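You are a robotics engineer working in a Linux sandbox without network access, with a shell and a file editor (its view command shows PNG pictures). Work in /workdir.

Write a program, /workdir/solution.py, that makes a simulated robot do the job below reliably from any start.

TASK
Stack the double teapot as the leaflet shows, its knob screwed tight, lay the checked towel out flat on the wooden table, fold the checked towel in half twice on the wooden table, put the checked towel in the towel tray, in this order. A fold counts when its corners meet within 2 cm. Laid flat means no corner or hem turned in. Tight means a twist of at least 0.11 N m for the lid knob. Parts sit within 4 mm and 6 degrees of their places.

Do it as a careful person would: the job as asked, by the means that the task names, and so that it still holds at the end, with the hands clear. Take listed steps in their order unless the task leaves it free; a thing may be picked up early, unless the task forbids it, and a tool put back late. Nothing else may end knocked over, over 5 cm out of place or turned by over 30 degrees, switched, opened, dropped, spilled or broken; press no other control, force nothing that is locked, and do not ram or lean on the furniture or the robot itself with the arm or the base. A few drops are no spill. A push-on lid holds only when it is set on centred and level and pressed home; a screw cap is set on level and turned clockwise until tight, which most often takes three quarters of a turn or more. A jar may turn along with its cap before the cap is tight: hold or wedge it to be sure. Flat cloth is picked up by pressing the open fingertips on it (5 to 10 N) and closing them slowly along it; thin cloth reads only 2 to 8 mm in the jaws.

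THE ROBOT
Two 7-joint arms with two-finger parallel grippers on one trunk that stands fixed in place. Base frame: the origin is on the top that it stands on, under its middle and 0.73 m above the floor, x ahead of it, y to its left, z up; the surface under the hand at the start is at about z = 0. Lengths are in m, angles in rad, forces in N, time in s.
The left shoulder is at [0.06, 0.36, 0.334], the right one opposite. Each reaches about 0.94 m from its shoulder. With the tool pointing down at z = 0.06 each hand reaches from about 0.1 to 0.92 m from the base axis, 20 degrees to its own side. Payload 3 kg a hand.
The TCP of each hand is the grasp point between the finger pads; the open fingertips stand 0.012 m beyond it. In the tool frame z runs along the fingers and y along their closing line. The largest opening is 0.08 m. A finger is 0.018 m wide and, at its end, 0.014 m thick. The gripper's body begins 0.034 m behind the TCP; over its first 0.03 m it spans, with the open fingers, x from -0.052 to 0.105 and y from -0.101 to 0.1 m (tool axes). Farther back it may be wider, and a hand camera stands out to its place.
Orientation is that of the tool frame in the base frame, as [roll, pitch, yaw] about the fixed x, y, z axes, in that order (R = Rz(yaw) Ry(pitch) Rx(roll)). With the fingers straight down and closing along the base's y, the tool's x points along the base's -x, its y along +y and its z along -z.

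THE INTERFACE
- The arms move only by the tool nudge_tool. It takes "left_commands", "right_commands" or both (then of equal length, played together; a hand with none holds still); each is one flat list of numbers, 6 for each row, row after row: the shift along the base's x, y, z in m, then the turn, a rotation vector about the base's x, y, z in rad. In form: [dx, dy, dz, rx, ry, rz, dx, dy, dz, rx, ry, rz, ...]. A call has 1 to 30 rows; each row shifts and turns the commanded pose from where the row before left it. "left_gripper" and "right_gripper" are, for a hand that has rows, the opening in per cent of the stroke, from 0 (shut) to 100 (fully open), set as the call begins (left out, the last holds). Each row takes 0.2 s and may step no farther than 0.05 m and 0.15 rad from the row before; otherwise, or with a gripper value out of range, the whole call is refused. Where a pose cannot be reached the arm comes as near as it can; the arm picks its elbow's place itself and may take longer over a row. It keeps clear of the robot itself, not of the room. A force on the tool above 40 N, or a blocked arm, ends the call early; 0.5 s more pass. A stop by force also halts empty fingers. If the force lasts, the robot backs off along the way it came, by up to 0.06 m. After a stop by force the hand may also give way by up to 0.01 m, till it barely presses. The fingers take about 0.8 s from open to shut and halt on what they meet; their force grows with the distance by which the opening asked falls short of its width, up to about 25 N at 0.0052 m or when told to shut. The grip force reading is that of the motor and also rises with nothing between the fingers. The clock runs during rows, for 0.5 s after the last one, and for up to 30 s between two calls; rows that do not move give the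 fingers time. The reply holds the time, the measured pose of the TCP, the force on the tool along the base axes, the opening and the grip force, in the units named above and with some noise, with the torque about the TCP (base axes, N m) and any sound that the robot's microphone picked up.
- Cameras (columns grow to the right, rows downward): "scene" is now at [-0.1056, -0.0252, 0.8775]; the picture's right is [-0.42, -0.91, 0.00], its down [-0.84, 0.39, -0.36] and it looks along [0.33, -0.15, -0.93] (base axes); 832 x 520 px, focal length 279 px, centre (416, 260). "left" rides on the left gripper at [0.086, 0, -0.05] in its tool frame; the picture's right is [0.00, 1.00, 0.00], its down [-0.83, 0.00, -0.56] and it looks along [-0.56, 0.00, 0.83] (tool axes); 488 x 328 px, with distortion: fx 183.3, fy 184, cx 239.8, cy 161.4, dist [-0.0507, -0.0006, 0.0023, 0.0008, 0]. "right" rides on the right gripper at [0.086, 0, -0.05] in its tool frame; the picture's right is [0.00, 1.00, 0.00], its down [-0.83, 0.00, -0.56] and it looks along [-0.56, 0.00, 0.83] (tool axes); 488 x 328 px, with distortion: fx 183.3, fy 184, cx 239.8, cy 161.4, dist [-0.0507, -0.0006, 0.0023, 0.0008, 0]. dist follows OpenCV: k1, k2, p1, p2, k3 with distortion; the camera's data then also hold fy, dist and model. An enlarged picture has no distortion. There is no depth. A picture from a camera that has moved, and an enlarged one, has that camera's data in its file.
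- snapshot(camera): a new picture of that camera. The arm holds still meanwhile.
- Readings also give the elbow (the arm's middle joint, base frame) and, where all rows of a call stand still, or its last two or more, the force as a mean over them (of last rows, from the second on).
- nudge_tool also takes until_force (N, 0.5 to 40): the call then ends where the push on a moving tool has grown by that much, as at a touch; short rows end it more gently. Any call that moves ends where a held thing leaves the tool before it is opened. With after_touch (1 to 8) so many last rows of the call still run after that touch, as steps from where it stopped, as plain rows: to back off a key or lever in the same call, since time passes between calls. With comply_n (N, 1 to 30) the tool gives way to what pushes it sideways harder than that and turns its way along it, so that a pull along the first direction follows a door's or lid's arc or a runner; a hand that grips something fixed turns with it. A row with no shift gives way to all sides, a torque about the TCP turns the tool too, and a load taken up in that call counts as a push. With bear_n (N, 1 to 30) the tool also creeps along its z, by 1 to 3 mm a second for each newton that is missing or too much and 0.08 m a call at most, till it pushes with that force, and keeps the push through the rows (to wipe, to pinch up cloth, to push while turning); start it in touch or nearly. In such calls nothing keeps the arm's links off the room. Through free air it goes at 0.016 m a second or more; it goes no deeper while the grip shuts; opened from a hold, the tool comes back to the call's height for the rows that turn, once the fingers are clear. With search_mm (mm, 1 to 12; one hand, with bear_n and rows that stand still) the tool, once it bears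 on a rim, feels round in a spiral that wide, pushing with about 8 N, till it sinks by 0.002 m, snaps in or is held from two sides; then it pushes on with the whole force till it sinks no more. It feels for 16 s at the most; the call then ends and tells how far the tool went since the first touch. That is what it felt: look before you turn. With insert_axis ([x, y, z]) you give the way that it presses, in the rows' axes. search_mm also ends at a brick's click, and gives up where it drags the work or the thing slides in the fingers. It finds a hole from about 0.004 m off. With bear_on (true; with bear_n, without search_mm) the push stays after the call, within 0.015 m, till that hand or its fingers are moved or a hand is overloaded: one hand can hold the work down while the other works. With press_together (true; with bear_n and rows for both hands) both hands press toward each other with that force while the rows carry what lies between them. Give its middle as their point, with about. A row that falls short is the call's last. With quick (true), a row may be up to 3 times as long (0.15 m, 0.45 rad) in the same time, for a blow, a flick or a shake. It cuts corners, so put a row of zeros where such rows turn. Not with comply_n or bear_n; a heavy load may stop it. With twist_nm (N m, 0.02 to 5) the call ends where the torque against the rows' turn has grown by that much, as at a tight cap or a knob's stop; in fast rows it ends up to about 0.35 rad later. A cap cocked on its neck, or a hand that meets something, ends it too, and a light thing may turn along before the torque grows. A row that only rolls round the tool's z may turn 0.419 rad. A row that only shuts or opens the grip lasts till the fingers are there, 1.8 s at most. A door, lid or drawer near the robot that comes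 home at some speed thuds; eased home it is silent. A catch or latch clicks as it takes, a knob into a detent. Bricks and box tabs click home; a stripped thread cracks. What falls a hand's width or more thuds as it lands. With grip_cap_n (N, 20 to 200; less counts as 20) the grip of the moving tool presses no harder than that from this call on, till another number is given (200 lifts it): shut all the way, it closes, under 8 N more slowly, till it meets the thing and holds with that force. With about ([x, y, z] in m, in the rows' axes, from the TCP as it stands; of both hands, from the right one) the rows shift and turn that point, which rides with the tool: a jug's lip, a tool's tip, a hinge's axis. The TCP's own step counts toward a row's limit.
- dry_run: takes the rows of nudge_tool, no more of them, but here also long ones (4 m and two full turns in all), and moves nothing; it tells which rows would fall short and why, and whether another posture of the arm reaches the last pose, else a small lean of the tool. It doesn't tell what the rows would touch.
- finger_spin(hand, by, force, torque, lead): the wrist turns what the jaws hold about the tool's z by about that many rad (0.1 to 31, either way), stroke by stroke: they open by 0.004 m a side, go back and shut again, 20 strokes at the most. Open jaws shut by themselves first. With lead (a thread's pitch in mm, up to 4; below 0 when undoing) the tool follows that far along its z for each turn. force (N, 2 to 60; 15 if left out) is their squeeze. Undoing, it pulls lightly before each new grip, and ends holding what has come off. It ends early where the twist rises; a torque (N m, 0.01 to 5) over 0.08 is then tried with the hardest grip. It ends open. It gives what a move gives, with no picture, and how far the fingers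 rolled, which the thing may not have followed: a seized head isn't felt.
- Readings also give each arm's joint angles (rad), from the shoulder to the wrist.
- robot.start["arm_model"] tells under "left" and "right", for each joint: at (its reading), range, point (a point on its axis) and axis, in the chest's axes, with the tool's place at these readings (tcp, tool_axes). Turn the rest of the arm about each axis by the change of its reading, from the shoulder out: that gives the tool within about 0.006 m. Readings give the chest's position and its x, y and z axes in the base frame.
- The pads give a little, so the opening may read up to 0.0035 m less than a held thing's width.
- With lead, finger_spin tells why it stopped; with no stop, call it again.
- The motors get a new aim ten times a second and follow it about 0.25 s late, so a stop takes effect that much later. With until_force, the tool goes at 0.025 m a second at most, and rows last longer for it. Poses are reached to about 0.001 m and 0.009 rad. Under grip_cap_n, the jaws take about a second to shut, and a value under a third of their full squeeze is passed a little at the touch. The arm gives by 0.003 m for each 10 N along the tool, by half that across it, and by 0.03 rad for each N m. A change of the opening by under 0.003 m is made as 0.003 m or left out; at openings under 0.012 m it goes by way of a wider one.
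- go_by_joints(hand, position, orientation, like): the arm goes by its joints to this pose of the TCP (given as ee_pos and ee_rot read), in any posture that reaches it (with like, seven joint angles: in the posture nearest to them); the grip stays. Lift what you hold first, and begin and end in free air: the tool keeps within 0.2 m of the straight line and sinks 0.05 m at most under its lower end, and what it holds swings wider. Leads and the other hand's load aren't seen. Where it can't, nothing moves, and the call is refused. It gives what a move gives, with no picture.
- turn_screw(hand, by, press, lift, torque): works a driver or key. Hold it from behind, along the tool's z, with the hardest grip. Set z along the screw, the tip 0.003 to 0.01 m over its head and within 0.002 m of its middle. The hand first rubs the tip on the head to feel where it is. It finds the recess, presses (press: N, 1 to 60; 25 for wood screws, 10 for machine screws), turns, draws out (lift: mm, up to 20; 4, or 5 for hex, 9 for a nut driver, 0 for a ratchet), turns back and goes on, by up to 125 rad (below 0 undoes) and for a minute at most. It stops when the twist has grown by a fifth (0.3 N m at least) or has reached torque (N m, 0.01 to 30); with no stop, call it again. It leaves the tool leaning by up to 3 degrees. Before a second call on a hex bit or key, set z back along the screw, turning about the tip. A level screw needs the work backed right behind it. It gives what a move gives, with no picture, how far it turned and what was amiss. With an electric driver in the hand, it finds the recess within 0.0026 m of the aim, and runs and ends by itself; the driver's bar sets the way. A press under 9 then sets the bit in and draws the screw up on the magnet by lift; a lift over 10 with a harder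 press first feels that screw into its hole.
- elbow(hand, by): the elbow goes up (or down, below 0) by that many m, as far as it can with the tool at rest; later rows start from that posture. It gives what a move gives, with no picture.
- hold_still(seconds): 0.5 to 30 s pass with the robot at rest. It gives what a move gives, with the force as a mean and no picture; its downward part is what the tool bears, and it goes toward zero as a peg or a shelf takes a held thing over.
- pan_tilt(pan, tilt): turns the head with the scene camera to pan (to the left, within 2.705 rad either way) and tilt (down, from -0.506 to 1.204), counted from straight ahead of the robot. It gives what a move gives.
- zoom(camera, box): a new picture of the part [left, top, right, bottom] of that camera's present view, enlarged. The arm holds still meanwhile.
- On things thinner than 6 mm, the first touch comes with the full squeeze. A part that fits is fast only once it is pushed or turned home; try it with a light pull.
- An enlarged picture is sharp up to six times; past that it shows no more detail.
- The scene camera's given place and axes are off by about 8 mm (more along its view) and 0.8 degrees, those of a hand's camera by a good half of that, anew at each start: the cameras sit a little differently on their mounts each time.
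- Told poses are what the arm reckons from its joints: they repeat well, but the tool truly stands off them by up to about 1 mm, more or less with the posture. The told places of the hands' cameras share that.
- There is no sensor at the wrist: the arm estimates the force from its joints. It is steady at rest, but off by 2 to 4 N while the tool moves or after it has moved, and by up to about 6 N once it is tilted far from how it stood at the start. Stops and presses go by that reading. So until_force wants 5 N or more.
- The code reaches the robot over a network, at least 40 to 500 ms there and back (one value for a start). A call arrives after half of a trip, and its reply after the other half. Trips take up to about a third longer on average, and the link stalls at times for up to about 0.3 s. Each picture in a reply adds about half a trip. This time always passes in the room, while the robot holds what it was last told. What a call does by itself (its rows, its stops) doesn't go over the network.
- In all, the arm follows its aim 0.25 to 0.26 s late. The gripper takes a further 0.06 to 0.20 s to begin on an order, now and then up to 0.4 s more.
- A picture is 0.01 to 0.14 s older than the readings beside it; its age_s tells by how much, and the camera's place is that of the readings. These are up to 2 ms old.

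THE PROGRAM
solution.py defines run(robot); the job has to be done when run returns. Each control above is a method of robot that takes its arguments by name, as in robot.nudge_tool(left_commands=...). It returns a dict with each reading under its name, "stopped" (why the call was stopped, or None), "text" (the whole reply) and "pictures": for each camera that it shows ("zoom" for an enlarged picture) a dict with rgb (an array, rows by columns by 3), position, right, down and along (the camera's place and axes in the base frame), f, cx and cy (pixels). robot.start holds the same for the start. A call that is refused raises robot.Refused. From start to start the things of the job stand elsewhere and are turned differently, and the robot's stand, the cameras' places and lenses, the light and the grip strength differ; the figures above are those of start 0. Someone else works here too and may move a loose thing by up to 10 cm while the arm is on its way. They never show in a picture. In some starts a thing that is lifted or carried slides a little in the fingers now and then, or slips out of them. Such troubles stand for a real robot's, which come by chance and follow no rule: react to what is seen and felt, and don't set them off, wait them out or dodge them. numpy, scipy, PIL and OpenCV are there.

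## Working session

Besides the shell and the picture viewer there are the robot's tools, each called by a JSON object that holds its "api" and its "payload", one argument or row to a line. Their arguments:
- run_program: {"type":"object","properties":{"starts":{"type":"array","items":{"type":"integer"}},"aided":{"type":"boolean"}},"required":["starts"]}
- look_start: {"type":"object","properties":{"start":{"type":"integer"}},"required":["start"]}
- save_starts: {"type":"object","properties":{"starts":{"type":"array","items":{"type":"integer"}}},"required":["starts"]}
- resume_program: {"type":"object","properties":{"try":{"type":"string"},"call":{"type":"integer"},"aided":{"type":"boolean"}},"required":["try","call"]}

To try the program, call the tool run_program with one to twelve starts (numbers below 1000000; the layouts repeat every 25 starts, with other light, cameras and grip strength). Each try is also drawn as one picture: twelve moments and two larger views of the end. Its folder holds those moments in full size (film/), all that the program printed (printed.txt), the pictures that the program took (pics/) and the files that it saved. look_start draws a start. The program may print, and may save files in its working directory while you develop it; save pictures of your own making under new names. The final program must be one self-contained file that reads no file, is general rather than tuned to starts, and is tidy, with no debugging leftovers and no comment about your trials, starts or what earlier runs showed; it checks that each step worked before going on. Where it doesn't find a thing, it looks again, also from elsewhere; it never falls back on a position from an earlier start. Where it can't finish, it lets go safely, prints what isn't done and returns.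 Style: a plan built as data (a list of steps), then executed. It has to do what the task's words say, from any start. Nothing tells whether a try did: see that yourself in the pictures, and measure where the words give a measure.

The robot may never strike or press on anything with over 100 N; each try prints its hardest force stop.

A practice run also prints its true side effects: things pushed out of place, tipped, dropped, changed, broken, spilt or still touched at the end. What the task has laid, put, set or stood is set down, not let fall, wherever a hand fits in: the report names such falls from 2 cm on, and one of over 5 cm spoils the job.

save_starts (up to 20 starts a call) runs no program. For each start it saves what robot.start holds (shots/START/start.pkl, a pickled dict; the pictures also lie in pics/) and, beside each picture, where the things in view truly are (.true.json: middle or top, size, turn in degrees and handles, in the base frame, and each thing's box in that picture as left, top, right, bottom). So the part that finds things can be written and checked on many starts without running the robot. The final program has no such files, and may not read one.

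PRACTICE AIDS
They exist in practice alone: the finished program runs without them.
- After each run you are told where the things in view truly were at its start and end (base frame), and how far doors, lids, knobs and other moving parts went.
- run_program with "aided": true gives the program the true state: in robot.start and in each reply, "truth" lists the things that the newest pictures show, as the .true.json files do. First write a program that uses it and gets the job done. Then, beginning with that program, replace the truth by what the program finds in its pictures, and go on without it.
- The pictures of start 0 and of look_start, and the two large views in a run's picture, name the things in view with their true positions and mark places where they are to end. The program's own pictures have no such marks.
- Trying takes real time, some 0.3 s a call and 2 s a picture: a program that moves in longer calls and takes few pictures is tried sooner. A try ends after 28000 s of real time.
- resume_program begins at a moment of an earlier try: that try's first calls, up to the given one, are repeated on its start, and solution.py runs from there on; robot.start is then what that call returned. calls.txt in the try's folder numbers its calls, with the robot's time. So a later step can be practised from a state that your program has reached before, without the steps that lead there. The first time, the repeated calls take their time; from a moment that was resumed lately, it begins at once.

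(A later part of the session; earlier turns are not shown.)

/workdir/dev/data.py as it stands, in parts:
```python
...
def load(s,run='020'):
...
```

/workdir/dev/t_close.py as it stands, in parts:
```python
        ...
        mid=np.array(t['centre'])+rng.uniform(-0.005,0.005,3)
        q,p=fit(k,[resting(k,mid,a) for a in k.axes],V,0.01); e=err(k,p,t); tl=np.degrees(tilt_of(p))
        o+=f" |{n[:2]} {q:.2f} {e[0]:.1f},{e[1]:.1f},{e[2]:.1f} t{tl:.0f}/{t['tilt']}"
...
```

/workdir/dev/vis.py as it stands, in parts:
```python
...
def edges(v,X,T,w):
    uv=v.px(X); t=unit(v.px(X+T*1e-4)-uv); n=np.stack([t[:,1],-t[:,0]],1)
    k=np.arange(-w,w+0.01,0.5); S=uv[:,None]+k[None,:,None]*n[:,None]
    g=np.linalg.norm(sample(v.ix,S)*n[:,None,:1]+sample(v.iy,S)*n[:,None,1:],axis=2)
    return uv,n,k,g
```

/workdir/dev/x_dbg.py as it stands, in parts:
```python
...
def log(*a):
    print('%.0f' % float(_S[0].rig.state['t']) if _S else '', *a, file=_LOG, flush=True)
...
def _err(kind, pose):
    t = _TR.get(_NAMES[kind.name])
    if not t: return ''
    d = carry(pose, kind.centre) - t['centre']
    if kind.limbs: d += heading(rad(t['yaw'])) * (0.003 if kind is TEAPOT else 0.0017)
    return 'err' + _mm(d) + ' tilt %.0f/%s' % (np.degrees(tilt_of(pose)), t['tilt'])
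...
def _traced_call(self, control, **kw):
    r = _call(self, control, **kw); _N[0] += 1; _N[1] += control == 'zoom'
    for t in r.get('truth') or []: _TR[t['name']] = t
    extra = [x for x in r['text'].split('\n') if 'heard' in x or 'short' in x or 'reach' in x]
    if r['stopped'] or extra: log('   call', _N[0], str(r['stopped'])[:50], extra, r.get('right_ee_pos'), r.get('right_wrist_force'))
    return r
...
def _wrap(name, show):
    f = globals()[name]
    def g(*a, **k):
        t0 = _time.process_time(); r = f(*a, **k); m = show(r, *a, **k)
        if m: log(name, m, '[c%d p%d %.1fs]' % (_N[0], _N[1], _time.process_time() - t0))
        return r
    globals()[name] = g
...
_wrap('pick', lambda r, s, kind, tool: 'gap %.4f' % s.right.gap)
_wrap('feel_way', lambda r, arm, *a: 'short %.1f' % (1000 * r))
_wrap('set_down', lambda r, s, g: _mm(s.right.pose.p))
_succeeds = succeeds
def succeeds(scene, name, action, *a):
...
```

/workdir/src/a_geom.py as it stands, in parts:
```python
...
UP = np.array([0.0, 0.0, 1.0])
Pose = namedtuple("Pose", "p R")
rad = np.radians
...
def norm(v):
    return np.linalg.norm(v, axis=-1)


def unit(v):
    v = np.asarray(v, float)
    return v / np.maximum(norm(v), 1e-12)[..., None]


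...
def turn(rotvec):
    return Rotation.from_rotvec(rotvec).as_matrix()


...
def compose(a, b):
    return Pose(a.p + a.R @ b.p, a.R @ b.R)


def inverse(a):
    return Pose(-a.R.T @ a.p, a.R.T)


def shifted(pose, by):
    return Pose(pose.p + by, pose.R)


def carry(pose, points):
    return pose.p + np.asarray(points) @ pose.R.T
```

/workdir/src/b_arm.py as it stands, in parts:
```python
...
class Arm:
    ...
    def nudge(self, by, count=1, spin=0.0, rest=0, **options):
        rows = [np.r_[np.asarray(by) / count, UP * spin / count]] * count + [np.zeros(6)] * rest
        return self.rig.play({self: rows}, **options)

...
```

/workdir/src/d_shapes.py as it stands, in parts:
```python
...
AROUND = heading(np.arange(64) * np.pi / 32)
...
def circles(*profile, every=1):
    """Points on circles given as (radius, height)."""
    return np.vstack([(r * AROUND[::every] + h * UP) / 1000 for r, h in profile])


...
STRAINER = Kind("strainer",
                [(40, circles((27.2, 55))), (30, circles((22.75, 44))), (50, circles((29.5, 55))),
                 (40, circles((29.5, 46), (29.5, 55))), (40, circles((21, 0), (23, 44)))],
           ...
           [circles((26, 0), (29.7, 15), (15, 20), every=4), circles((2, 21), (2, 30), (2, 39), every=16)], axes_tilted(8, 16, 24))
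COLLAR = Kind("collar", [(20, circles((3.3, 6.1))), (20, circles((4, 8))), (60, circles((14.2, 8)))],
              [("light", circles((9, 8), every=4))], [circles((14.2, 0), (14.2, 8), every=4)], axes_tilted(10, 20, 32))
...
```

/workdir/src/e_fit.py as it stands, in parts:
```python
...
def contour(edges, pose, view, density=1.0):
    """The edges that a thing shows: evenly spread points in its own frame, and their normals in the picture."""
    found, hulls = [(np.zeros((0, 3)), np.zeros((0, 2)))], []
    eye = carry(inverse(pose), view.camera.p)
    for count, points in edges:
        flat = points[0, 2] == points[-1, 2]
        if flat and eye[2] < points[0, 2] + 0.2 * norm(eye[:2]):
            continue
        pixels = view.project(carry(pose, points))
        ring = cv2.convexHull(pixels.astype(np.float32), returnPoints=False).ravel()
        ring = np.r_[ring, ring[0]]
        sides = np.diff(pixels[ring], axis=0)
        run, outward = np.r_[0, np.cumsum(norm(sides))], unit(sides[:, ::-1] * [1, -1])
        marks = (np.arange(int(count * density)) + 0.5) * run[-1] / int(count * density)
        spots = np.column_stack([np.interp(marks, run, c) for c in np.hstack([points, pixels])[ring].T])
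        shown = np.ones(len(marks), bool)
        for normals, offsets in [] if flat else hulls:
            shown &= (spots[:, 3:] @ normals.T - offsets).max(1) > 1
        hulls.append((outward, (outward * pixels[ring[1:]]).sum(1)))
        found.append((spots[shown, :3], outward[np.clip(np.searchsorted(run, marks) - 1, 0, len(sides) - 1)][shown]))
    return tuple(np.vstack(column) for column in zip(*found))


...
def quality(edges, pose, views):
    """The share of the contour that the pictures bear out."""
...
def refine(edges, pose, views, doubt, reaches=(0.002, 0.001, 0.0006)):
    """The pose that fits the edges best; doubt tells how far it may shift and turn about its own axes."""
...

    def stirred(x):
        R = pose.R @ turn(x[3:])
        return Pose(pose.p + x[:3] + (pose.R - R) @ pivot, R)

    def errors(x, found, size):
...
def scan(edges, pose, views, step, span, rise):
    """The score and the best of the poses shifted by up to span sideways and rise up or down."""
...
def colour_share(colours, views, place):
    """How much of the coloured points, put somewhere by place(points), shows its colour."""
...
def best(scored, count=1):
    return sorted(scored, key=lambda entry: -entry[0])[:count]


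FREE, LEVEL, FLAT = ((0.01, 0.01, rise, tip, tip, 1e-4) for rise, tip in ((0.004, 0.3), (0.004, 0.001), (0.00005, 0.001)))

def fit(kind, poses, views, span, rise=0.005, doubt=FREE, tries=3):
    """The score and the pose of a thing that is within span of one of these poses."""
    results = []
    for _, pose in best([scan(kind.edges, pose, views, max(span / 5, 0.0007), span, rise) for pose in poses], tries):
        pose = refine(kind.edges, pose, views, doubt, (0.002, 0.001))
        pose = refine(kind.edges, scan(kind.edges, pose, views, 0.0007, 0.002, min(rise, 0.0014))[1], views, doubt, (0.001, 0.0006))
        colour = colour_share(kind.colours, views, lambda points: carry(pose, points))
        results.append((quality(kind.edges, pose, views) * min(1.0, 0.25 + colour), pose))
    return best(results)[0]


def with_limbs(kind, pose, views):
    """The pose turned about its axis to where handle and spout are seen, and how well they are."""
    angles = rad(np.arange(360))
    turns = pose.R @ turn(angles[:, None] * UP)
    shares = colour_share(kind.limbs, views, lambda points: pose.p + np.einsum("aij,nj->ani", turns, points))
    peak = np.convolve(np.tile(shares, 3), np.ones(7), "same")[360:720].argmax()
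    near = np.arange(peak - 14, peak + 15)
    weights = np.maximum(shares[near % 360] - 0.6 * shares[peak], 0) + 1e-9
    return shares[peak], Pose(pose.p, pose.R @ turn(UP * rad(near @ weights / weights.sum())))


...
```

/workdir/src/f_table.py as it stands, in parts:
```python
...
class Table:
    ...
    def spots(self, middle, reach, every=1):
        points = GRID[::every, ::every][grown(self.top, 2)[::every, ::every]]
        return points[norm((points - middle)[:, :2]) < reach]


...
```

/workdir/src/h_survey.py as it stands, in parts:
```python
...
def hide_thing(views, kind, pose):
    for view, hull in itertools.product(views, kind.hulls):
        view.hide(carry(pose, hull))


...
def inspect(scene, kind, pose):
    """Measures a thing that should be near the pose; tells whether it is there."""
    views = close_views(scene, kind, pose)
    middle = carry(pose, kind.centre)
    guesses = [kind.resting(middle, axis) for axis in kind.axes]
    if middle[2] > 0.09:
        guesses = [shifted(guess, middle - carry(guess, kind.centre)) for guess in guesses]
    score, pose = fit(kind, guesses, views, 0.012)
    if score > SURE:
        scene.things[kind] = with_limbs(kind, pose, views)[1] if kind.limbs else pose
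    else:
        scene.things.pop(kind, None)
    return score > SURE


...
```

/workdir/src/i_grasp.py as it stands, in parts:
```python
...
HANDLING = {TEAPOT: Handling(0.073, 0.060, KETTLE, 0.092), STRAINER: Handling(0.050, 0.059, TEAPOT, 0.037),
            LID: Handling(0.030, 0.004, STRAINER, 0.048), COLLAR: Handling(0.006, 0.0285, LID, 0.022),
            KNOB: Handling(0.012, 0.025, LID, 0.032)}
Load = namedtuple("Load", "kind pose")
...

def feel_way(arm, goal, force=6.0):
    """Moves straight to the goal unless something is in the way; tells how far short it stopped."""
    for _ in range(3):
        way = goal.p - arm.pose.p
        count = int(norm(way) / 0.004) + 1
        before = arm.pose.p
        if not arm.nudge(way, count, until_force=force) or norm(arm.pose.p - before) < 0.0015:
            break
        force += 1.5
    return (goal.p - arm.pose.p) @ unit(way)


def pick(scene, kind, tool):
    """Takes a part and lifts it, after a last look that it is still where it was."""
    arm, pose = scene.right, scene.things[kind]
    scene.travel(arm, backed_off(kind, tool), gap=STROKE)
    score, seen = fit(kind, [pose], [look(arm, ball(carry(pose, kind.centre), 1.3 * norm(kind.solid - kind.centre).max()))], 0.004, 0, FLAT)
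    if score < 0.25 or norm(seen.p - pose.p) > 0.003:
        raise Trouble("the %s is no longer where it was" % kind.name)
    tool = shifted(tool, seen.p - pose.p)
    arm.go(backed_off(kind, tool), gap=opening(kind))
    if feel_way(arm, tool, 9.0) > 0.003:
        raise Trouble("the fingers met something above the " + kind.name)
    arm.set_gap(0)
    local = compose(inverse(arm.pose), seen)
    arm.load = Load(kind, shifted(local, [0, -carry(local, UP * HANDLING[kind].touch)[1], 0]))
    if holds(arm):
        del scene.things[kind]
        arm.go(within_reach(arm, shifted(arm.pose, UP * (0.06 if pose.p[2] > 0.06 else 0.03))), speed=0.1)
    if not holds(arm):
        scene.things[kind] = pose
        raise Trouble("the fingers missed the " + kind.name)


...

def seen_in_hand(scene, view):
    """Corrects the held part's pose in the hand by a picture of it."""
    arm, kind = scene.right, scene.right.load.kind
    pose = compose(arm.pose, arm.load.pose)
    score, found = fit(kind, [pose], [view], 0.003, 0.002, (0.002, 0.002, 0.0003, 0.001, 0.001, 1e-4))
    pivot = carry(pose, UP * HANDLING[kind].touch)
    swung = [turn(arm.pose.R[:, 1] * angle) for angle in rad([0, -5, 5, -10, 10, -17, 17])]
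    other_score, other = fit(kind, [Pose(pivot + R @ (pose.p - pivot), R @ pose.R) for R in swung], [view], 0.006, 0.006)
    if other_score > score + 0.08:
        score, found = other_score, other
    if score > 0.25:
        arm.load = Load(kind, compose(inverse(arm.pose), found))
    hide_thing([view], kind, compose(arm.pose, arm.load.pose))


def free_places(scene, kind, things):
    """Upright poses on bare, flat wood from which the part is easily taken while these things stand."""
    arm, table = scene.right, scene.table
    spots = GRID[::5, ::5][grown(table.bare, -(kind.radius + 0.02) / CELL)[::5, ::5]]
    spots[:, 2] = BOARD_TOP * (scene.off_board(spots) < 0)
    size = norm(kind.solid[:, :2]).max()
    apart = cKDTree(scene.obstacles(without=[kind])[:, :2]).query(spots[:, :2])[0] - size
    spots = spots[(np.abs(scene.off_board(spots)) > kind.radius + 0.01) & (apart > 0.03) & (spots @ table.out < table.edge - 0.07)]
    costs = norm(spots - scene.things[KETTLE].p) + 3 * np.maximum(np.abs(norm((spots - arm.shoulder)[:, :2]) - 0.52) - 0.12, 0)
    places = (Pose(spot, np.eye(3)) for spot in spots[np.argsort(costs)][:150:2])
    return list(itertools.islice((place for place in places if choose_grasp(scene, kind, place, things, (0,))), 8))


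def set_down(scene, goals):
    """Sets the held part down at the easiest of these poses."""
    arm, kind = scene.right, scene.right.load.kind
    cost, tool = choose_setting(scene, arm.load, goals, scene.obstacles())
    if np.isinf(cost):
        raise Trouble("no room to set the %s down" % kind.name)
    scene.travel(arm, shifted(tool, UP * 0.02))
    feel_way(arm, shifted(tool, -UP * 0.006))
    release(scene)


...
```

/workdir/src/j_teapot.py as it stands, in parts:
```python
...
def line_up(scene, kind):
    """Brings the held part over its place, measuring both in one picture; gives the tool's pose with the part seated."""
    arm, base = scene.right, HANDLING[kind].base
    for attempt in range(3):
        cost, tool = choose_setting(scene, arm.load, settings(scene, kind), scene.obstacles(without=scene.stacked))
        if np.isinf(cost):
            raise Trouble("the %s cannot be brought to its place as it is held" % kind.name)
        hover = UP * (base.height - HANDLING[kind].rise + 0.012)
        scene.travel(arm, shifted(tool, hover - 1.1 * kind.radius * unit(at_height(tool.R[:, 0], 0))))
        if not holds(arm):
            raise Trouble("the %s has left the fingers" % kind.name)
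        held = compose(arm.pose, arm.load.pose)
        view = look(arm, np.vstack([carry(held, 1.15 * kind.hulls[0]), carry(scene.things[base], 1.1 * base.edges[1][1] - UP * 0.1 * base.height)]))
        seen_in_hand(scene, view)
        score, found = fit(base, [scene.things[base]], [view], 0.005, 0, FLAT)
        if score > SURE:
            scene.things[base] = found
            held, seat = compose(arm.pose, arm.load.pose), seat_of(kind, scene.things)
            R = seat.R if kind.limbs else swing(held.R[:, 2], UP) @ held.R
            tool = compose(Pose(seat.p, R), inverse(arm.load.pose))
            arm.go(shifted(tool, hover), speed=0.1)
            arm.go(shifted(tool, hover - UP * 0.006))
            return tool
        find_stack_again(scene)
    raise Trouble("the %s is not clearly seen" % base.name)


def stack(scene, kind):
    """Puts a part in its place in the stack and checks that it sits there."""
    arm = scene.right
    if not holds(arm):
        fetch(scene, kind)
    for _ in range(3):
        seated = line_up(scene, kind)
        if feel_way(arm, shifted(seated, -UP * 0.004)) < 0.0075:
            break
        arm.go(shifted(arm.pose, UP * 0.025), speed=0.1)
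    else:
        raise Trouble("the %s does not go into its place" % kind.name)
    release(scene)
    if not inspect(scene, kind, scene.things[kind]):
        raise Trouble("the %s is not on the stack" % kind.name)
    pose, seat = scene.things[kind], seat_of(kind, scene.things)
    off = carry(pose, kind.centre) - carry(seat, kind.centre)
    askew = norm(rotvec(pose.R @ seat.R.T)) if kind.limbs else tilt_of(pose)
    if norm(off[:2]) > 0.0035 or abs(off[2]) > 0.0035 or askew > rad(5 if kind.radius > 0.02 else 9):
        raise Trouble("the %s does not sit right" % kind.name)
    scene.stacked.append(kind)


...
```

View /workdir/pics/m0.png

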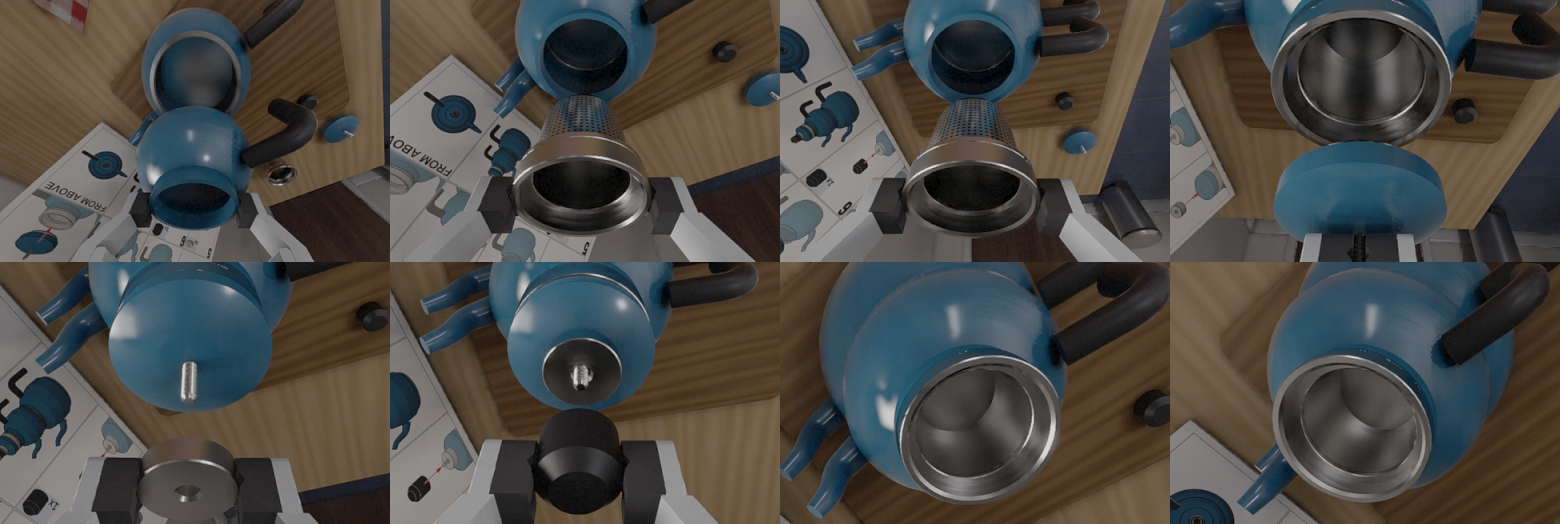

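```bash
cd /workdir && python - <<'EOF'
s=open('src/d_shapes.py').read()
s=s.replace("[(40, circles((27.2, 55))), (30, circles((22.75, 44))), (50, circles((29.5, 55))),","[(50, circles((29.5, 55))), (40, circles((27.2, 55))), (40, circles((22.75, 44))),")
s=s.replace("[(20, circles((3.3, 6.1))), (20, circles((4, 8))), (60, circles((14.2, 8)))]","[(60, circles((14.2, 8))), (20, circles((4, 8))), (20, circles((3.3, 6.1)))]")
open('src/d_shapes.py','w').write(s)
s=open('src/e_fit.py').read()
s=s.replace('''        shown = np.ones(len(marks), bool)
        for normals, offsets in [] if flat else hulls:
            shown &= (spots[:, 3:] @ normals.T - offsets).max(1) > 1
''','''        outside = [(spots[:, 3:] @ normals.T - offsets).max(1) for normals, offsets in hulls]
        shown = np.ones(len(marks), bool)
        if hulls and not flat:
            shown = np.min(outside, axis=0) > 1
        elif hulls and (points[0, ::2] < edges[0][1][0, ::2]).all():
            shown = outside[-1] < -1
''')
i=s.index('def fit(');j=s.index('def with_limbs')
s=s[:i]+'''def fit(kind, poses, views, span, rise=0.005, doubt=FREE, thorough=False):
    """The score and the pose of a thing that is within span of one of these poses, the first being the likeliest."""
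    def polished(pose):
        pose = refine(kind.edges, scan(kind.edges, pose, views, 0.0007, 0.002, min(rise, 0.0014))[1], views, doubt, (0.001, 0.0006))
        colour = colour_share(kind.colours, views, lambda points: carry(pose, points))
        return quality(kind.edges, pose, views) * min(1.0, 0.25 + colour), pose

    rough = [scan(kind.edges, pose, views, max(span / 5, 0.0007), span, rise) for pose in poses]
    results = [polished(refine(kind.edges, pose, views, doubt, (0.002, 0.001))) for _, pose in rough[:1] + best(rough[1:], 2)]
    if thorough:
        pose = best(results)[0][1]
        results += [polished(about(pose, kind.edges[0][1].mean(0), turn(rad(5) * way))) for way in AROUND[::16]]
    return best(results)[0]


'''+s[j:]
s=s.replace('''    def stirred(x):
        R = pose.R @ turn(x[3:])
        return Pose(pose.p + x[:3] + (pose.R - R) @ pivot, R)
''','''    def stirred(x):
        return shifted(about(pose, pivot, turn(x[3:])), x[:3])
''')
open('src/e_fit.py','w').write(s)
s=open('src/a_geom.py').read()
s=s.replace('''def carry(''','''def about(pose, pivot, R):
    """The pose turned about a point, with both the point and the turn given in its own frame."""
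    return compose(pose, Pose(pivot - R @ pivot, R))


def carry(''')
open('src/a_geom.py','w').write(s)
s=open('src/h_survey.py').read()
s=s.replace("fit(kind, guesses, views, 0.012)","fit(kind, guesses, views, 0.012, thorough=True)")
open('src/h_survey.py','w').write(s)
s=open('src/i_grasp.py').read()
i=s.index('def seen_in_hand(');j=s.index('def free_places')
s=s[:i]+'''def seen_in_hand(scene, view):
    """Corrects the held part's pose in the hand where a picture shows that it has slid or swung."""
    arm, kind = scene.right, scene.right.load.kind
    pose = compose(arm.pose, arm.load.pose)
    unmoved = quality(kind.edges, refine(kind.edges, pose, [view], (0.0002, 0.0002, 0.0001, 0.003, 0.003, 1e-4), (0.001, 0.0006)), [view])
    swung = [about(pose, UP * HANDLING[kind].touch, turn(arm.load.pose.R[1] * angle)) for angle in rad([0, -5, 5, -10, 10, -17, 17])]
    found = fit(kind, swung, [view], 0.006, 0.006, thorough=True)[1]
    if quality(kind.edges, found, [view]) > max(unmoved + 0.06, 0.3):
        arm.load = Load(kind, compose(inverse(arm.pose), found))
    hide_thing([view], kind, compose(arm.pose, arm.load.pose))


'''+s[j:]
i=s.index('def feel_way(');j=s.index('def pick(')
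s=s[:i]+'''def feel_way(arm, goal, beyond=0.0, force=6.0):
    """Moves straight to the goal, and up to beyond past it, till it touches; tells whether it got to the goal."""
    way = unit(goal.p - arm.pose.p)
    for more in (0, 1.5, 3):
        rest = goal.p + beyond * way - arm.pose.p
        arm.nudge(rest, int(norm(rest) / 0.004) + 1, until_force=force + more)
        if (goal.p - arm.pose.p) @ way < 0.003:
            return True
    return False


'''+s[j:]
s=s.replace("if feel_way(arm, tool, 9.0) > 0.003:","if not feel_way(arm, tool, force=9.0):").replace("feel_way(arm, shifted(tool, -UP * 0.006))","feel_way(arm, tool, 0.006)")
open('src/i_grasp.py','w').write(s)
s=open('src/j_teapot.py').read()
s=s.replace("if feel_way(arm, shifted(seated, -UP * 0.004)) < 0.0075:","if feel_way(arm, seated, 0.005):")
s=s.replace("1.1 * base.edges[1][1] - UP * 0.1 * base.height","base.edges[1][1] * [1.2, 1.2, 1]")
open('src/j_teapot.py','w').write(s)
s=open('dev/x_dbg.py').read()
s=s.replace("lambda r, arm, *a: 'short %.1f' % (1000 * r))","lambda r, arm, g, *a, **k: '%s dz %.1f' % (r, 1000 * (arm.pose.p[2] - g.p[2])))")
s=s.replace("_succeeds = succeeds","_wrap('seen_in_hand', lambda r, s, v: _err(s.right.load.kind, compose(s.right.pose, s.right.load.pose)))\n_succeeds = succeeds")
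s=s.replace("if r['stopped'] or extra:","if (r['stopped'] and 'as was asked' not in r['stopped']) or extra:").replace("[:50], extra","[:150], extra")
open('dev/x_dbg.py','w').write(s)
EOF
sed -i 's/k.resting/KK/; s/resting(k,mid,a)/k.resting(mid,a)/; s/V,0.01);/V,0.012,thorough=True);/' dev/t_close.py; python dev/t_close.py | cut -c17-200 | head -6
./mk dev/x_dbg.py
```

```text
 |te 0.74 0.2,-1.1,0.2 t1/0 y-0.5 1.00 |st 0.73 0.9,0.3,-0.0 t1/0 |li 0.85 1.4,0.3,-0.6 t1/0 |co 0.79 1.2,0.5,-0.1 t1/0 |kn 0.77 0.9,-0.3,0.7 t0/0 5.9s
 |te 0.64 -0.1,0.8,-0.4 t0/0 y0.7 1.00 |st 0.65 0.7,0.0,-0.3 t1/0 |li 0.79 0.8,0.5,0.1 t1/0 |co 0.53 0.4,0.2,0.4 t2/0 |kn 0.72 0.7,-0.1,-1.1 t1/0 6.9s
 |te 0.61 -1.7,1.1,-0.2 t0/0 y-0.2 1.00 |st 0.70 -1.2,0.3,0.1 t14/14 |li 0.76 -0.5,0.8,0.1 t19/19 |co 0.84 -0.4,0.7,0.2 t1/0 |kn 0.72 -1.0,0.6,0.8 t0/0 7.2s
 |te 0.67 0.2,-0.6,0.7 t1/1 y1.1 0.99 |st 0.75 -0.3,-1.3,-0.4 t0/0 |li 0.79 -0.3,-0.8,-0.9 t17/18 |co 0.75 -0.6,-0.6,0.2 t32/32 |kn 0.76 -0.9,-0.9,-0.0 t1/0 7.5s
 |te 0.68 -1.2,-1.5,-0.4 t0/0 y-0.5 0.95 |st 0.48 0.2,-1.5,-0.3 t78/79 |li 0.82 0.2,-1.3,-0.3 t0/0 |co 0.58 -0.2,-0.6,-0.1 t2/0 |kn 0.62 0.2,-1.9,-0.3 t2/0 6.5s
 |te 0.61 -0.9,-0.3,0.5 t9/9 y-1.0 1.00 |st 0.73 -0.0,1.0,-0.3 t14/15 |li 0.80 -0.7,1.5,-0.7 t17/17 |co 0.59 -0.8,0.5,0.1 t2/0 |kn 0.77 -0.1,0.9,-0.6 t1/0 6.9s
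```

{"api": "run_program", "payload": {
  "starts": [27,28,29,32,33,43],
  "aided": true
}}

```text
start 27: the program ran to its end; ended at 37 s after 22 calls; force stops 0; side effects: none; picture: runs/029_start27/film.png
truly, at the start (base frame, m): enamel kettle middle [0.396, -0.524, 0.06], turned 0.0 degrees; enamel teapot middle [0.365, -0.676, 0.05], turned 0.0 degrees; tea strainer middle [0.519, -0.755, 0.032], turned 6.0 degrees; teapot lid middle [0.598, -0.668, 0.026], turned 81.0 degrees; knob collar middle [0.569, -0.51, 0.014], turned -161.0 degrees; lid knob middle [0.58, -0.424, 0.01], turned 43.0 degrees; checked towel middle [0.437, -0.214, 0.01], its own corners [[0.56, -0.355, 0.001], [0.588, -0.083, 0.001], [0.429, -0.217, 0.013], [0.272, -0.336, 0.002]], 59% lying open; wooden table top [0.21, -0.265, 0.0], turned 90.0 degrees; towel tray top [0.352, 0.113, 0.004], turned 65.0 degrees; drying board middle [0.425, -0.586, 0.005], turned 90.0 degrees
truly, at the end (base frame, m): enamel kettle middle [0.396, -0.524, 0.06], turned 0.0 degrees; enamel teapot middle [0.365, -0.676, 0.05], turned 0.0 degrees; tea strainer middle [0.519, -0.755, 0.032], turned 6.0 degrees; teapot lid middle [0.598, -0.668, 0.026], turned 81.0 degrees; knob collar middle [0.569, -0.51, 0.014], turned -161.0 degrees; lid knob middle [0.58, -0.424, 0.01], turned 43.0 degrees; checked towel middle [0.437, -0.214, 0.01], its own corners [[0.56, -0.355, 0.001], [0.588, -0.083, 0.001], [0.429, -0.217, 0.013], [0.272, -0.336, 0.002]], 59% lying open; wooden table top [0.21, -0.265, 0.0], turned 90.0 degrees; towel tray top [0.352, 0.113, 0.004], turned 65.0 degrees; drying board middle [0.425, -0.586, 0.005], turned 90.0 degrees; teapot leaflet middle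 [0.091, -0.705, 0.133], turned 93.0 degrees
move parts that would be hard to reach: no place from which to look at the collar
move parts that would be hard to reach: no place from which to look at the collar
move parts that would be hard to reach: no place from which to look at the collar
move parts that would be hard to reach: no place from which to look at the collar
Not done: move parts that would be hard to reach; set the teapot on the kettle; put the strainer in the teapot; put the lid on the strainer; put the collar on the stud; put the knob on the stud; screw the knob tight

start 28: the program ran to its end; ended at 58 s after 40 calls; force stops 0; side effects: none; picture: runs/029_start28/film.png
truly, at the start (base frame, m): enamel kettle middle [0.605, -0.349, 0.06], turned 44.0 degrees; enamel teapot middle [0.751, -0.553, 0.04], turned -140.0 degrees; tea strainer middle [0.862, -0.429, 0.028], turned 155.0 degrees; teapot lid middle [0.804, -0.262, 0.026], turned -2.0 degrees; lid knob middle [0.54, -0.245, 0.01], turned -37.0 degrees; checked towel middle [0.377, -0.12, 0.01], its own corners [[0.563, -0.093, 0.001], [0.346, 0.078, 0.001], [0.375, -0.127, 0.012], [0.392, -0.325, 0.002]], 60% lying open; wooden table top [0.301, -0.286, 0.0], turned 135.0 degrees; towel tray top [0.204, 0.082, 0.004], turned 136.0 degrees; teapot leaflet middle [0.462, -0.656, 0.133], turned 127.0 degrees; towel tray middle [0.204, 0.082, 0.015], turned 136.0 degrees
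truly, at the end (base frame, m): enamel kettle middle [0.605, -0.349, 0.06], turned 44.0 degrees; enamel teapot middle [0.751, -0.553, 0.04], turned -140.0 degrees; tea strainer middle [0.862, -0.429, 0.028], turned 155.0 degrees; teapot lid middle [0.804, -0.262, 0.026], turned -2.0 degrees; knob collar middle [0.852, -0.325, 0.011], turned -171.0 degrees; lid knob middle [0.54, -0.245, 0.01], turned -37.0 degrees; checked towel middle [0.377, -0.12, 0.01], its own corners [[0.563, -0.093, 0.001], [0.346, 0.078, 0.001], [0.375, -0.127, 0.012], [0.392, -0.325, 0.002]], 60% lying open; wooden table top [0.301, -0.286, 0.0], turned 135.0 degrees; towel tray top [0.204, 0.082, 0.004], turned 136.0 degrees; drying board middle [0.669, -0.374, 0.005], turned 134.0 degrees
move parts that would be hard to reach: no way to take the collar
move parts that would be hard to reach: no way to take the collar
move parts that would be hard to reach: no way to take the collar
move parts that would be hard to reach: no way to take the collar
Not done: move parts that would be hard to reach; set the teapot on the kettle; put the strainer in the teapot; put the lid on the strainer; put the collar on the stud; put the knob on the stud; screw the knob tight

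start 29: the program ran to its end; ended at 389 s after 217 calls; force stops 0; side effects: none; picture: runs/029_start29/film.png
truly, at the start (base frame, m): enamel kettle middle [0.577, -0.32, 0.06], turned 46.0 degrees; enamel teapot middle [0.664, -0.449, 0.05], turned 46.0 degrees; tea strainer middle [0.853, -0.41, 0.026], turned 29.0 degrees; teapot lid middle [0.734, -0.272, 0.03], turned 136.0 degrees; knob collar middle [0.445, -0.237, 0.004], turned 134.0 degrees; lid knob middle [0.782, -0.232, 0.01], turned -175.0 degrees; checked towel middle [0.381, -0.027, 0.01], its own corners [[0.568, -0.008, 0.001], [0.358, 0.173, 0.001], [0.378, -0.034, 0.013], [0.386, -0.232, 0.002]], 60% lying open; wooden table top [0.265, -0.251, 0.0], turned 135.0 degrees; towel tray top [0.193, 0.149, 0.004], turned 146.0 degrees; teapot leaflet middle [0.469, -0.655, 0.133], turned 119.0 degrees; drying board middle [0.641, -0.342, 0.005], turned 136.0 degrees
truly, at the end (base frame, m): enamel kettle middle [0.578, -0.32, 0.06], turned 46.0 degrees; enamel teapot middle [0.578, -0.318, 0.142], turned 44.0 degrees; tea strainer middle [0.573, -0.321, 0.167], turned 1.0 degrees; teapot lid middle [0.572, -0.321, 0.207], turned 44.0 degrees; knob collar middle [0.572, -0.321, 0.213], turned 50.0 degrees; lid knob middle [0.572, -0.321, 0.227], turned 62.0 degrees; checked towel middle [0.381, -0.027, 0.01], its own corners [[0.568, -0.008, 0.001], [0.358, 0.173, 0.001], [0.378, -0.034, 0.013], [0.386, -0.232, 0.002]], 60% lying open; wooden table top [0.265, -0.251, 0.0], turned 135.0 degrees; towel tray top [0.193, 0.149, 0.004], turned 146.0 degrees; drying board middle [0.642, -0.342, 0.005], turned 136.0 degrees; teapot leaflet middle [0.469, -0.655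, 0.133], turned 119.0 degrees
put the lid on the strainer: the lid does not sit right
The job is done.

start 32: the program ran to its end; ended at 253 s after 173 calls; force stops 0; side effects: none; picture: runs/029_start32/film.png
truly, at the start (base frame, m): enamel kettle middle [0.559, -0.315, 0.06], turned 45.0 degrees; enamel teapot middle [0.687, -0.496, 0.048], turned -45.0 degrees; tea strainer middle [0.789, -0.452, 0.028], turned -60.0 degrees; teapot lid middle [0.733, -0.237, 0.03], turned 41.0 degrees; knob collar middle [0.534, -0.108, 0.004], turned -45.0 degrees; lid knob middle [0.559, -0.172, 0.01], turned 62.0 degrees; checked towel middle [0.38, -0.057, 0.01], its own corners [[0.567, -0.04, 0.001], [0.365, 0.138, 0.014], [0.378, -0.066, 0.013], [0.383, -0.262, 0.002]], 60% lying open; wooden table top [0.265, -0.251, 0.0], turned 135.0 degrees; towel tray top [0.191, 0.112, 0.004], turned 135.0 degrees; teapot leaflet middle [0.475, -0.657, 0.133], turned 127.0 degrees; drying board middle [0.622, -0.339, 0.005], turned 135.0 degrees
truly, at the end (base frame, m): enamel kettle middle [0.559, -0.315, 0.06], turned 45.0 degrees; enamel teapot middle [0.562, -0.314, 0.142], turned 44.0 degrees; tea strainer middle [0.559, -0.317, 0.167], turned -77.0 degrees; teapot lid middle [0.559, -0.317, 0.207], turned -28.0 degrees; knob collar middle [0.558, -0.317, 0.213], turned -139.0 degrees; lid knob middle [0.559, -0.317, 0.227], turned -65.0 degrees; checked towel middle [0.381, -0.058, 0.009], its own corners [[0.576, -0.049, 0.001], [0.365, 0.138, 0.014], [0.378, -0.066, 0.013], [0.386, -0.265, 0.002]], 61% lying open; wooden table top [0.265, -0.251, 0.0], turned 135.0 degrees; towel tray top [0.191, 0.112, 0.004], turned 135.0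 degrees; drying board middle [0.623, -0.339, 0.005], turned 135.0 degrees; teapot leaflet middle [0.475, -0.657, 0.133], turned 127.0 degrees
The job is done.

start 33: the program ran to its end; ended at 225 s after 157 calls; force stops 0; side effects: none; picture: runs/029_start33/film.png
truly, at the start (base frame, m): enamel kettle middle [0.559, -0.315, 0.06], turned 45.0 degrees; enamel teapot middle [0.643, -0.446, 0.05], turned 45.0 degrees; tea strainer middle [0.796, -0.44, 0.028], turned -114.0 degrees; teapot lid middle [0.777, -0.231, 0.021], turned -125.0 degrees; knob collar middle [0.536, -0.085, 0.005], turned 112.0 degrees; lid knob middle [0.751, -0.489, 0.01], turned 125.0 degrees; checked towel middle [0.393, -0.059, 0.01], its own corners [[0.577, -0.021, 0.001], [0.353, 0.137, 0.001], [0.391, -0.066, 0.012], [0.418, -0.262, 0.002]], 59% lying open; wooden table top [0.265, -0.251, 0.0], turned 135.0 degrees; towel tray top [0.192, 0.142, 0.004], turned 139.0 degrees; teapot leaflet middle [0.46, -0.613, 0.133], turned 139.0 degrees; drying board middle [0.622, -0.339, 0.005], turned 135.0 degrees
truly, at the end (base frame, m): enamel kettle middle [0.559, -0.315, 0.06], turned 45.0 degrees; enamel teapot middle [0.561, -0.313, 0.142], turned 46.0 degrees; tea strainer middle [0.559, -0.316, 0.167], turned -89.0 degrees; teapot lid middle [0.559, -0.316, 0.207], turned -138.0 degrees; knob collar middle [0.536, -0.085, 0.005], turned 112.0 degrees; lid knob middle [0.751, -0.489, 0.01], turned 125.0 degrees; checked towel middle [0.393, -0.059, 0.01], its own corners [[0.577, -0.021, 0.001], [0.353, 0.137, 0.001], [0.391, -0.066, 0.012], [0.418, -0.262, 0.002]], 59% lying open; wooden table top [0.265, -0.251, 0.0], turned 135.0 degrees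; towel tray top [0.192, 0.142, 0.004], turned 139.0 degrees; drying board middle [0.622, -0.339, 0.005], turned 135.0 degrees; towel tray middle [0.192, 0.142, 0.015], turned 139.0 degrees
put the strainer in the teapot: the strainer is no longer where it was
put the collar on the stud: the collar is no longer where it was
put the collar on the stud: the collar is no longer where it was
put the collar on the stud: the collar is no longer where it was
put the collar on the stud: the collar is no longer where it was
put the collar on the stud: the collar is no longer where it was
Not done: put the collar on the stud; put the knob on the stud; screw the knob tight

start 43: the program ran to its end; ended at 97 s after 54 calls; force stops 0; side effects: none; picture: runs/029_start43/film.png
truly, at the start (base frame, m): enamel kettle middle [0.581, -0.327, 0.06], turned 43.0 degrees; enamel teapot middle [0.721, -0.509, 0.046], turned 53.0 degrees; tea strainer middle [0.894, -0.39, 0.026], turned -139.0 degrees; teapot lid middle [0.791, -0.29, 0.03], turned 123.0 degrees; knob collar middle [0.739, -0.226, 0.014], turned -129.0 degrees; lid knob middle [0.657, -0.149, 0.02], turned 137.0 degrees; checked towel middle [0.37, -0.15, 0.01], its own corners [[0.557, -0.157, 0.001], [0.377, 0.05, 0.001], [0.367, -0.157, 0.013], [0.346, -0.354, 0.002]], 59% lying open; wooden table top [0.265, -0.251, 0.0], turned 135.0 degrees; towel tray top [0.134, 0.155, 0.004], turned 132.0 degrees; drying board middle [0.645, -0.353, 0.005], turned 133.0 degrees; teapot leaflet middle [0.49, -0.67, 0.133], turned 124.0 degrees
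truly, at the end (base frame, m): enamel kettle middle [0.581, -0.327, 0.06], turned 43.0 degrees; enamel teapot middle [0.721, -0.509, 0.046], turned 53.0 degrees; tea strainer middle [0.894, -0.39, 0.026], turned -139.0 degrees; teapot lid middle [0.791, -0.29, 0.03], turned 123.0 degrees; knob collar middle [0.739, -0.226, 0.014], turned -129.0 degrees; lid knob middle [0.657, -0.149, 0.02], turned 137.0 degrees; checked towel middle [0.37, -0.15, 0.01], its own corners [[0.557, -0.157, 0.001], [0.377, 0.05, 0.001], [0.367, -0.157, 0.013], [0.346, -0.354, 0.002]], 59% lying open; wooden table top [0.265, -0.251, 0.0], turned 135.0 degrees; towel tray top [0.134, 0.155, 0.004], turned 132.0 degrees; drying board middle [0.645, -0.353, 0.005], turned 133.0 degrees
move parts that would be hard to reach: no way to take the strainer
move parts that would be hard to reach: no way to take the strainer
move parts that would be hard to reach: no way to take the strainer
move parts that would be hard to reach: no way to take the strainer
Not done: move parts that would be hard to reach; set the teapot on the kettle; put the strainer in the teapot; put the lid on the strainer; put the collar on the stud; put the knob on the stud; screw the knob tight
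```

```bash
cd /workdir
for s in 27 28 43; do echo "-- $s"; cut -c1-130 runs/029_start$s/log.txt | sed -n '3,18p' | grep -v detect; done; echo "-- 33"; grep -B2 TROUBLE runs/029_start33/log.txt | grep -v choose | cut -c1-110 | head -12; grep "fit collar" runs/029_start33/log.txt | head -2; echo "-- 29"; grep -v "==\|choose" runs/029_start29/log.txt | cut -c1-105 | sed -n '8,60p'
```

```text
-- 27
23 calibrate (-1.0 -5.3 0.7 -7.2 -11.4 5.6) [c16 p10 2.8s]
23 == move parts that would be hard to reach [c16]
23 choose_grasp strainer lean 0 tilt 14 roll -89 [c16 p10 0.1s]
23 choose_grasp lid lean 0 tilt 19 roll -15 [c16 p10 0.2s]
23 TROUBLE no place from which to look at the collar
23 == back off [c16]
32 == move parts that would be hard to reach [c18]
32 choose_grasp strainer lean 0 tilt 14 roll -89 [c18 p10 0.2s]
32 choose_grasp lid lean 0 tilt 19 roll -15 [c18 p10 0.2s]
32 TROUBLE no place from which to look at the collar
32 == back off [c18]
-- 28
21 calibrate (0.8 5.2 -5.9 -0.1 0.7 -10.3) [c16 p10 1.9s]
21 == move parts that would be hard to reach [c16]
21 choose_grasp strainer lean 10 tilt 9 roll -109 [c16 p10 0.1s]
21 choose_grasp lid lean 10 tilt 7 roll -6 [c16 p10 0.1s]
21 choose_grasp collar None [c16 p10 0.1s]
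32 fit collar 0.80 (849.7 -326.7 8.1) err(-0.9 -0.1 0.5) tilt 32/32 [c20 p12 1.2s]
32 choose_grasp collar None [c20 p12 0.0s]
32 choose_grasp collar None [c20 p12 0.1s]
32 choose_grasp collar None [c20 p12 0.1s]
32 TROUBLE no way to take the collar
32 == back off [c20]
-- 43
26 calibrate (-1.3 -2.6 -3.3 8.5 6.1 1.8) [c16 p10 2.0s]
39 fit strainer 0.28 (868.4 -363.3 19.9) err(-10.5 4.3 -0.8) tilt 79/80 [c20 p12 1.6s]
44 fit strainer 0.19 (896.9 -434.7 20.1) err(-2.1 -18.7 1.5) tilt 74/80 [c24 p14 2.3s]
59 fit strainer 0.38 (872.8 -373.6 20.5) err(-2.0 -2.5 0.1) tilt 78/80 [c30 p17 1.6s]
59 == move parts that would be hard to reach [c30]
64 fit strainer 0.43 (873.7 -371.7 21.3) err(-0.5 -0.2 0.2) tilt 80/80 [c34 p19 1.8s]
64 choose_grasp strainer None [c34 p19 0.0s]
64 choose_grasp strainer None [c34 p19 0.1s]
64 choose_grasp strainer None [c34 p19 0.1s]
-- 33
61 fit strainer 0.02 (795.3 -440.6 0.7) err(-19.8 69.4 0.2) tilt 0/0 [c43 p19 0.2s]
61 TROUBLE the strainer is no longer where it was
--
142 fit collar 0.21 (536.1 -84.3 0.8) err(0.5 0.5 -0.2) tilt 6/6 [c99 p37 0.2s]
142 TROUBLE the collar is no longer where it was
--
162 fit collar 0.21 (535.8 -84.1 1.2) err(0.2 0.7 0.2) tilt 6/6 [c113 p43 0.2s]
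162 TROUBLE the collar is no longer where it was
--
182 fit collar 0.21 (535.5 -84.0 1.6) err(-0.1 0.8 0.6) tilt 6/6 [c127 p49 0.3s]
182 TROUBLE the collar is no longer where it was
--
138 fit collar 0.63 (535.8 -84.5 0.8) err(0.2 0.3 -0.3) tilt 6/6 [c97 p36 1.3s]
142 fit collar 0.21 (536.1 -84.3 0.8) err(0.5 0.5 -0.2) tilt 6/6 [c99 p37 0.2s]
-- 29
25 detect strainer[(0.23, [0.878, -0.386]), (0.1, [0.814, -0.627]), (0.09, [0.472, -0.438])] [c16 p10 2.0
38 fit strainer 0.34 (834.4 -392.6 18.9) err(0.7 -1.6 -2.3) tilt 80/79 [c20 p12 1.8s]
44 fit strainer 0.39 (832.6 -392.0 21.4) err(-2.1 -1.6 1.2) tilt 78/79 [c24 p14 2.0s]
55 fit strainer 0.41 (835.1 -392.1 21.4) err(0.4 -1.8 1.2) tilt 78/79 [c26 p15 0.1s]
59 feel_way True dz -0.2 [c28 p15 0.0s]
63 pick gap 0.0582 [c30 p15 0.3s]
71 feel_way True dz 1.1 [c32 p15 0.0s]
74 set_down (515.8 -149.3 56.1) [c34 p15 0.6s]
80 fit strainer 0.63 (525.9 -177.0 0.2) err(0.1 -0.0 -0.3) tilt 2/0 [c38 p17 1.9s]
88 fit teapot 0.71 (661.3 -452.9 9.8) err(-0.8 -1.5 -0.2) tilt 0/0 [c42 p19 0.9s]
91 fit teapot 0.63 (660.9 -453.1 9.8) err(-1.2 -1.7 -0.2) tilt 0/0 [c44 p20 0.1s]
95 feel_way True dz -0.4 [c46 p20 0.0s]
98 pick gap 0.0592 [c48 p20 0.2s]
101 fit teapot 0.58 (603.3 -269.5 124.6) err(-1.2 -1.8 0.6) tilt 1/1 [c50 p21 0.4s]
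101 seen_in_hand err(-1.2 -2.3 0.4) tilt 0/1 [c50 p21 0.4s]
101 fit kettle 0.50 (575.9 -321.2 10.0) err(0.0 -0.0 1.0) tilt 0/0 [c50 p21 0.0s]
107 feel_way True dz 0.5 [c53 p21 0.0s]
114 fit teapot 0.58 (578.1 -320.8 101.6) err(0.3 -1.7 -0.4) tilt 1/0 [c59 p23 1.1s]
120 fit strainer 0.66 (524.2 -176.7 0.0) err(-0.5 0.1 -0.5) tilt 1/0 [c63 p25 1.9s]
124 fit strainer 0.64 (524.2 -176.9 0.1) err(-0.5 -0.1 -0.4) tilt 1/0 [c65 p26 0.1s]
128 feel_way True dz 0.1 [c67 p26 0.0s]
132 pick gap 0.0576 [c69 p26 0.2s]
135 fit strainer 0.51 (593.7 -292.3 193.5) err(0.2 -0.7 -0.0) tilt 1/0 [c71 p27 0.4s]
135 seen_in_hand err(0.1 -1.1 -0.0) tilt 0/0 [c71 p27 0.4s]
135 fit teapot 0.52 (577.6 -320.8 101.6) err(-0.1 -1.8 -0.4) tilt 1/0 [c71 p27 0.0s]
142 feel_way True dz 0.4 [c74 p27 0.0s]
149 fit strainer 0.65 (576.9 -320.5 139.1) err(0.5 -0.7 -0.4) tilt 1/0 [c80 p29 1.8s]
156 fit lid 0.84 (734.3 -272.9 9.7) err(0.1 -1.2 -0.8) tilt 1/0 [c84 p31 0.9s]
161 fit lid 0.68 (734.7 -273.2 9.7) err(0.5 -1.5 -0.8) tilt 1/0 [c86 p32 0.1s]
166 feel_way True dz -0.7 [c88 p32 0.0s]
169 pick gap 0.0038 [c90 p32 0.2s]
173 fit lid 0.63 (547.0 -307.9 207.1) err(4.8 -3.3 0.4) tilt 9/0 [c92 p33 0.6s]
173 seen_in_hand err(4.8 -3.3 0.4) tilt 9/0 [c92 p33 0.6s]
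173 fit strainer 0.53 (577.3 -320.9 139.2) err(1.0 -1.1 -0.3) tilt 1/0 [c92 p33 0.1s]
179 feel_way True dz 2.0 [c95 p33 0.0s]
186 fit lid 0.70 (573.0 -319.1 188.1) err(0.1 -1.1 0.6) tilt 1/0 [c101 p35 1.0s]
186 TROUBLE the lid does not sit right
191 fit lid 0.71 (573.2 -319.3 188.4) err(-0.0 -1.4 0.9) tilt 1/0 [c105 p37 1.2s]
194 fit lid 0.72 (573.6 -319.4 188.4) err(0.4 -1.5 0.9) tilt 1/0 [c107 p38 0.1s]
199 feel_way True dz -0.0 [c109 p38 0.0s]
202 pick gap 0.0038 [c111 p38 0.2s]
204 fit lid 0.74 (545.3 -314.5 204.9) err(1.4 -1.3 1.4) tilt 0/0 [c113 p39 0.4s]
204 seen_in_hand err(1.3 -0.8 1.8) tilt 0/0 [c113 p39 0.4s]
204 fit strainer 0.48 (574.9 -319.5 139.2) err(1.6 -0.7 -0.3) tilt 1/0 [c113 p39 0.1s]
209 feel_way True dz 1.3 [c116 p39 0.0s]
216 fit lid 0.71 (574.4 -321.1 188.4) err(0.4 -1.3 0.9) tilt 1/0 [c122 p41 1.2s]
222 fit collar 0.78 (445.2 -237.4 0.5) err(0.2 -0.2 0.5) tilt 3/0 [c126 p43 1.3s]
233 fit collar 0.74 (445.3 -237.4 0.5) err(0.3 -0.2 0.5) tilt 3/0 [c129 p44 0.2s]
238 feel_way True dz 0.1 [c131 p44 0.0s]
241 pick gap 0.0278 [c133 p44 0.5s]
245 fit collar 0.50 (581.6 -335.2 239.9) err(-0.4 -0.4 -0.1) tilt 4/3 [c135 p45 0.4s]
245 seen_in_hand err(-0.4 -0.4 -0.1) tilt 4/3 [c135 p45 0.4s]
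245 fit lid 0.68 (573.6 -319.7 188.3) err(-0.5 0.0 0.8) tilt 1/0 [c135 p45 0.0s]
```

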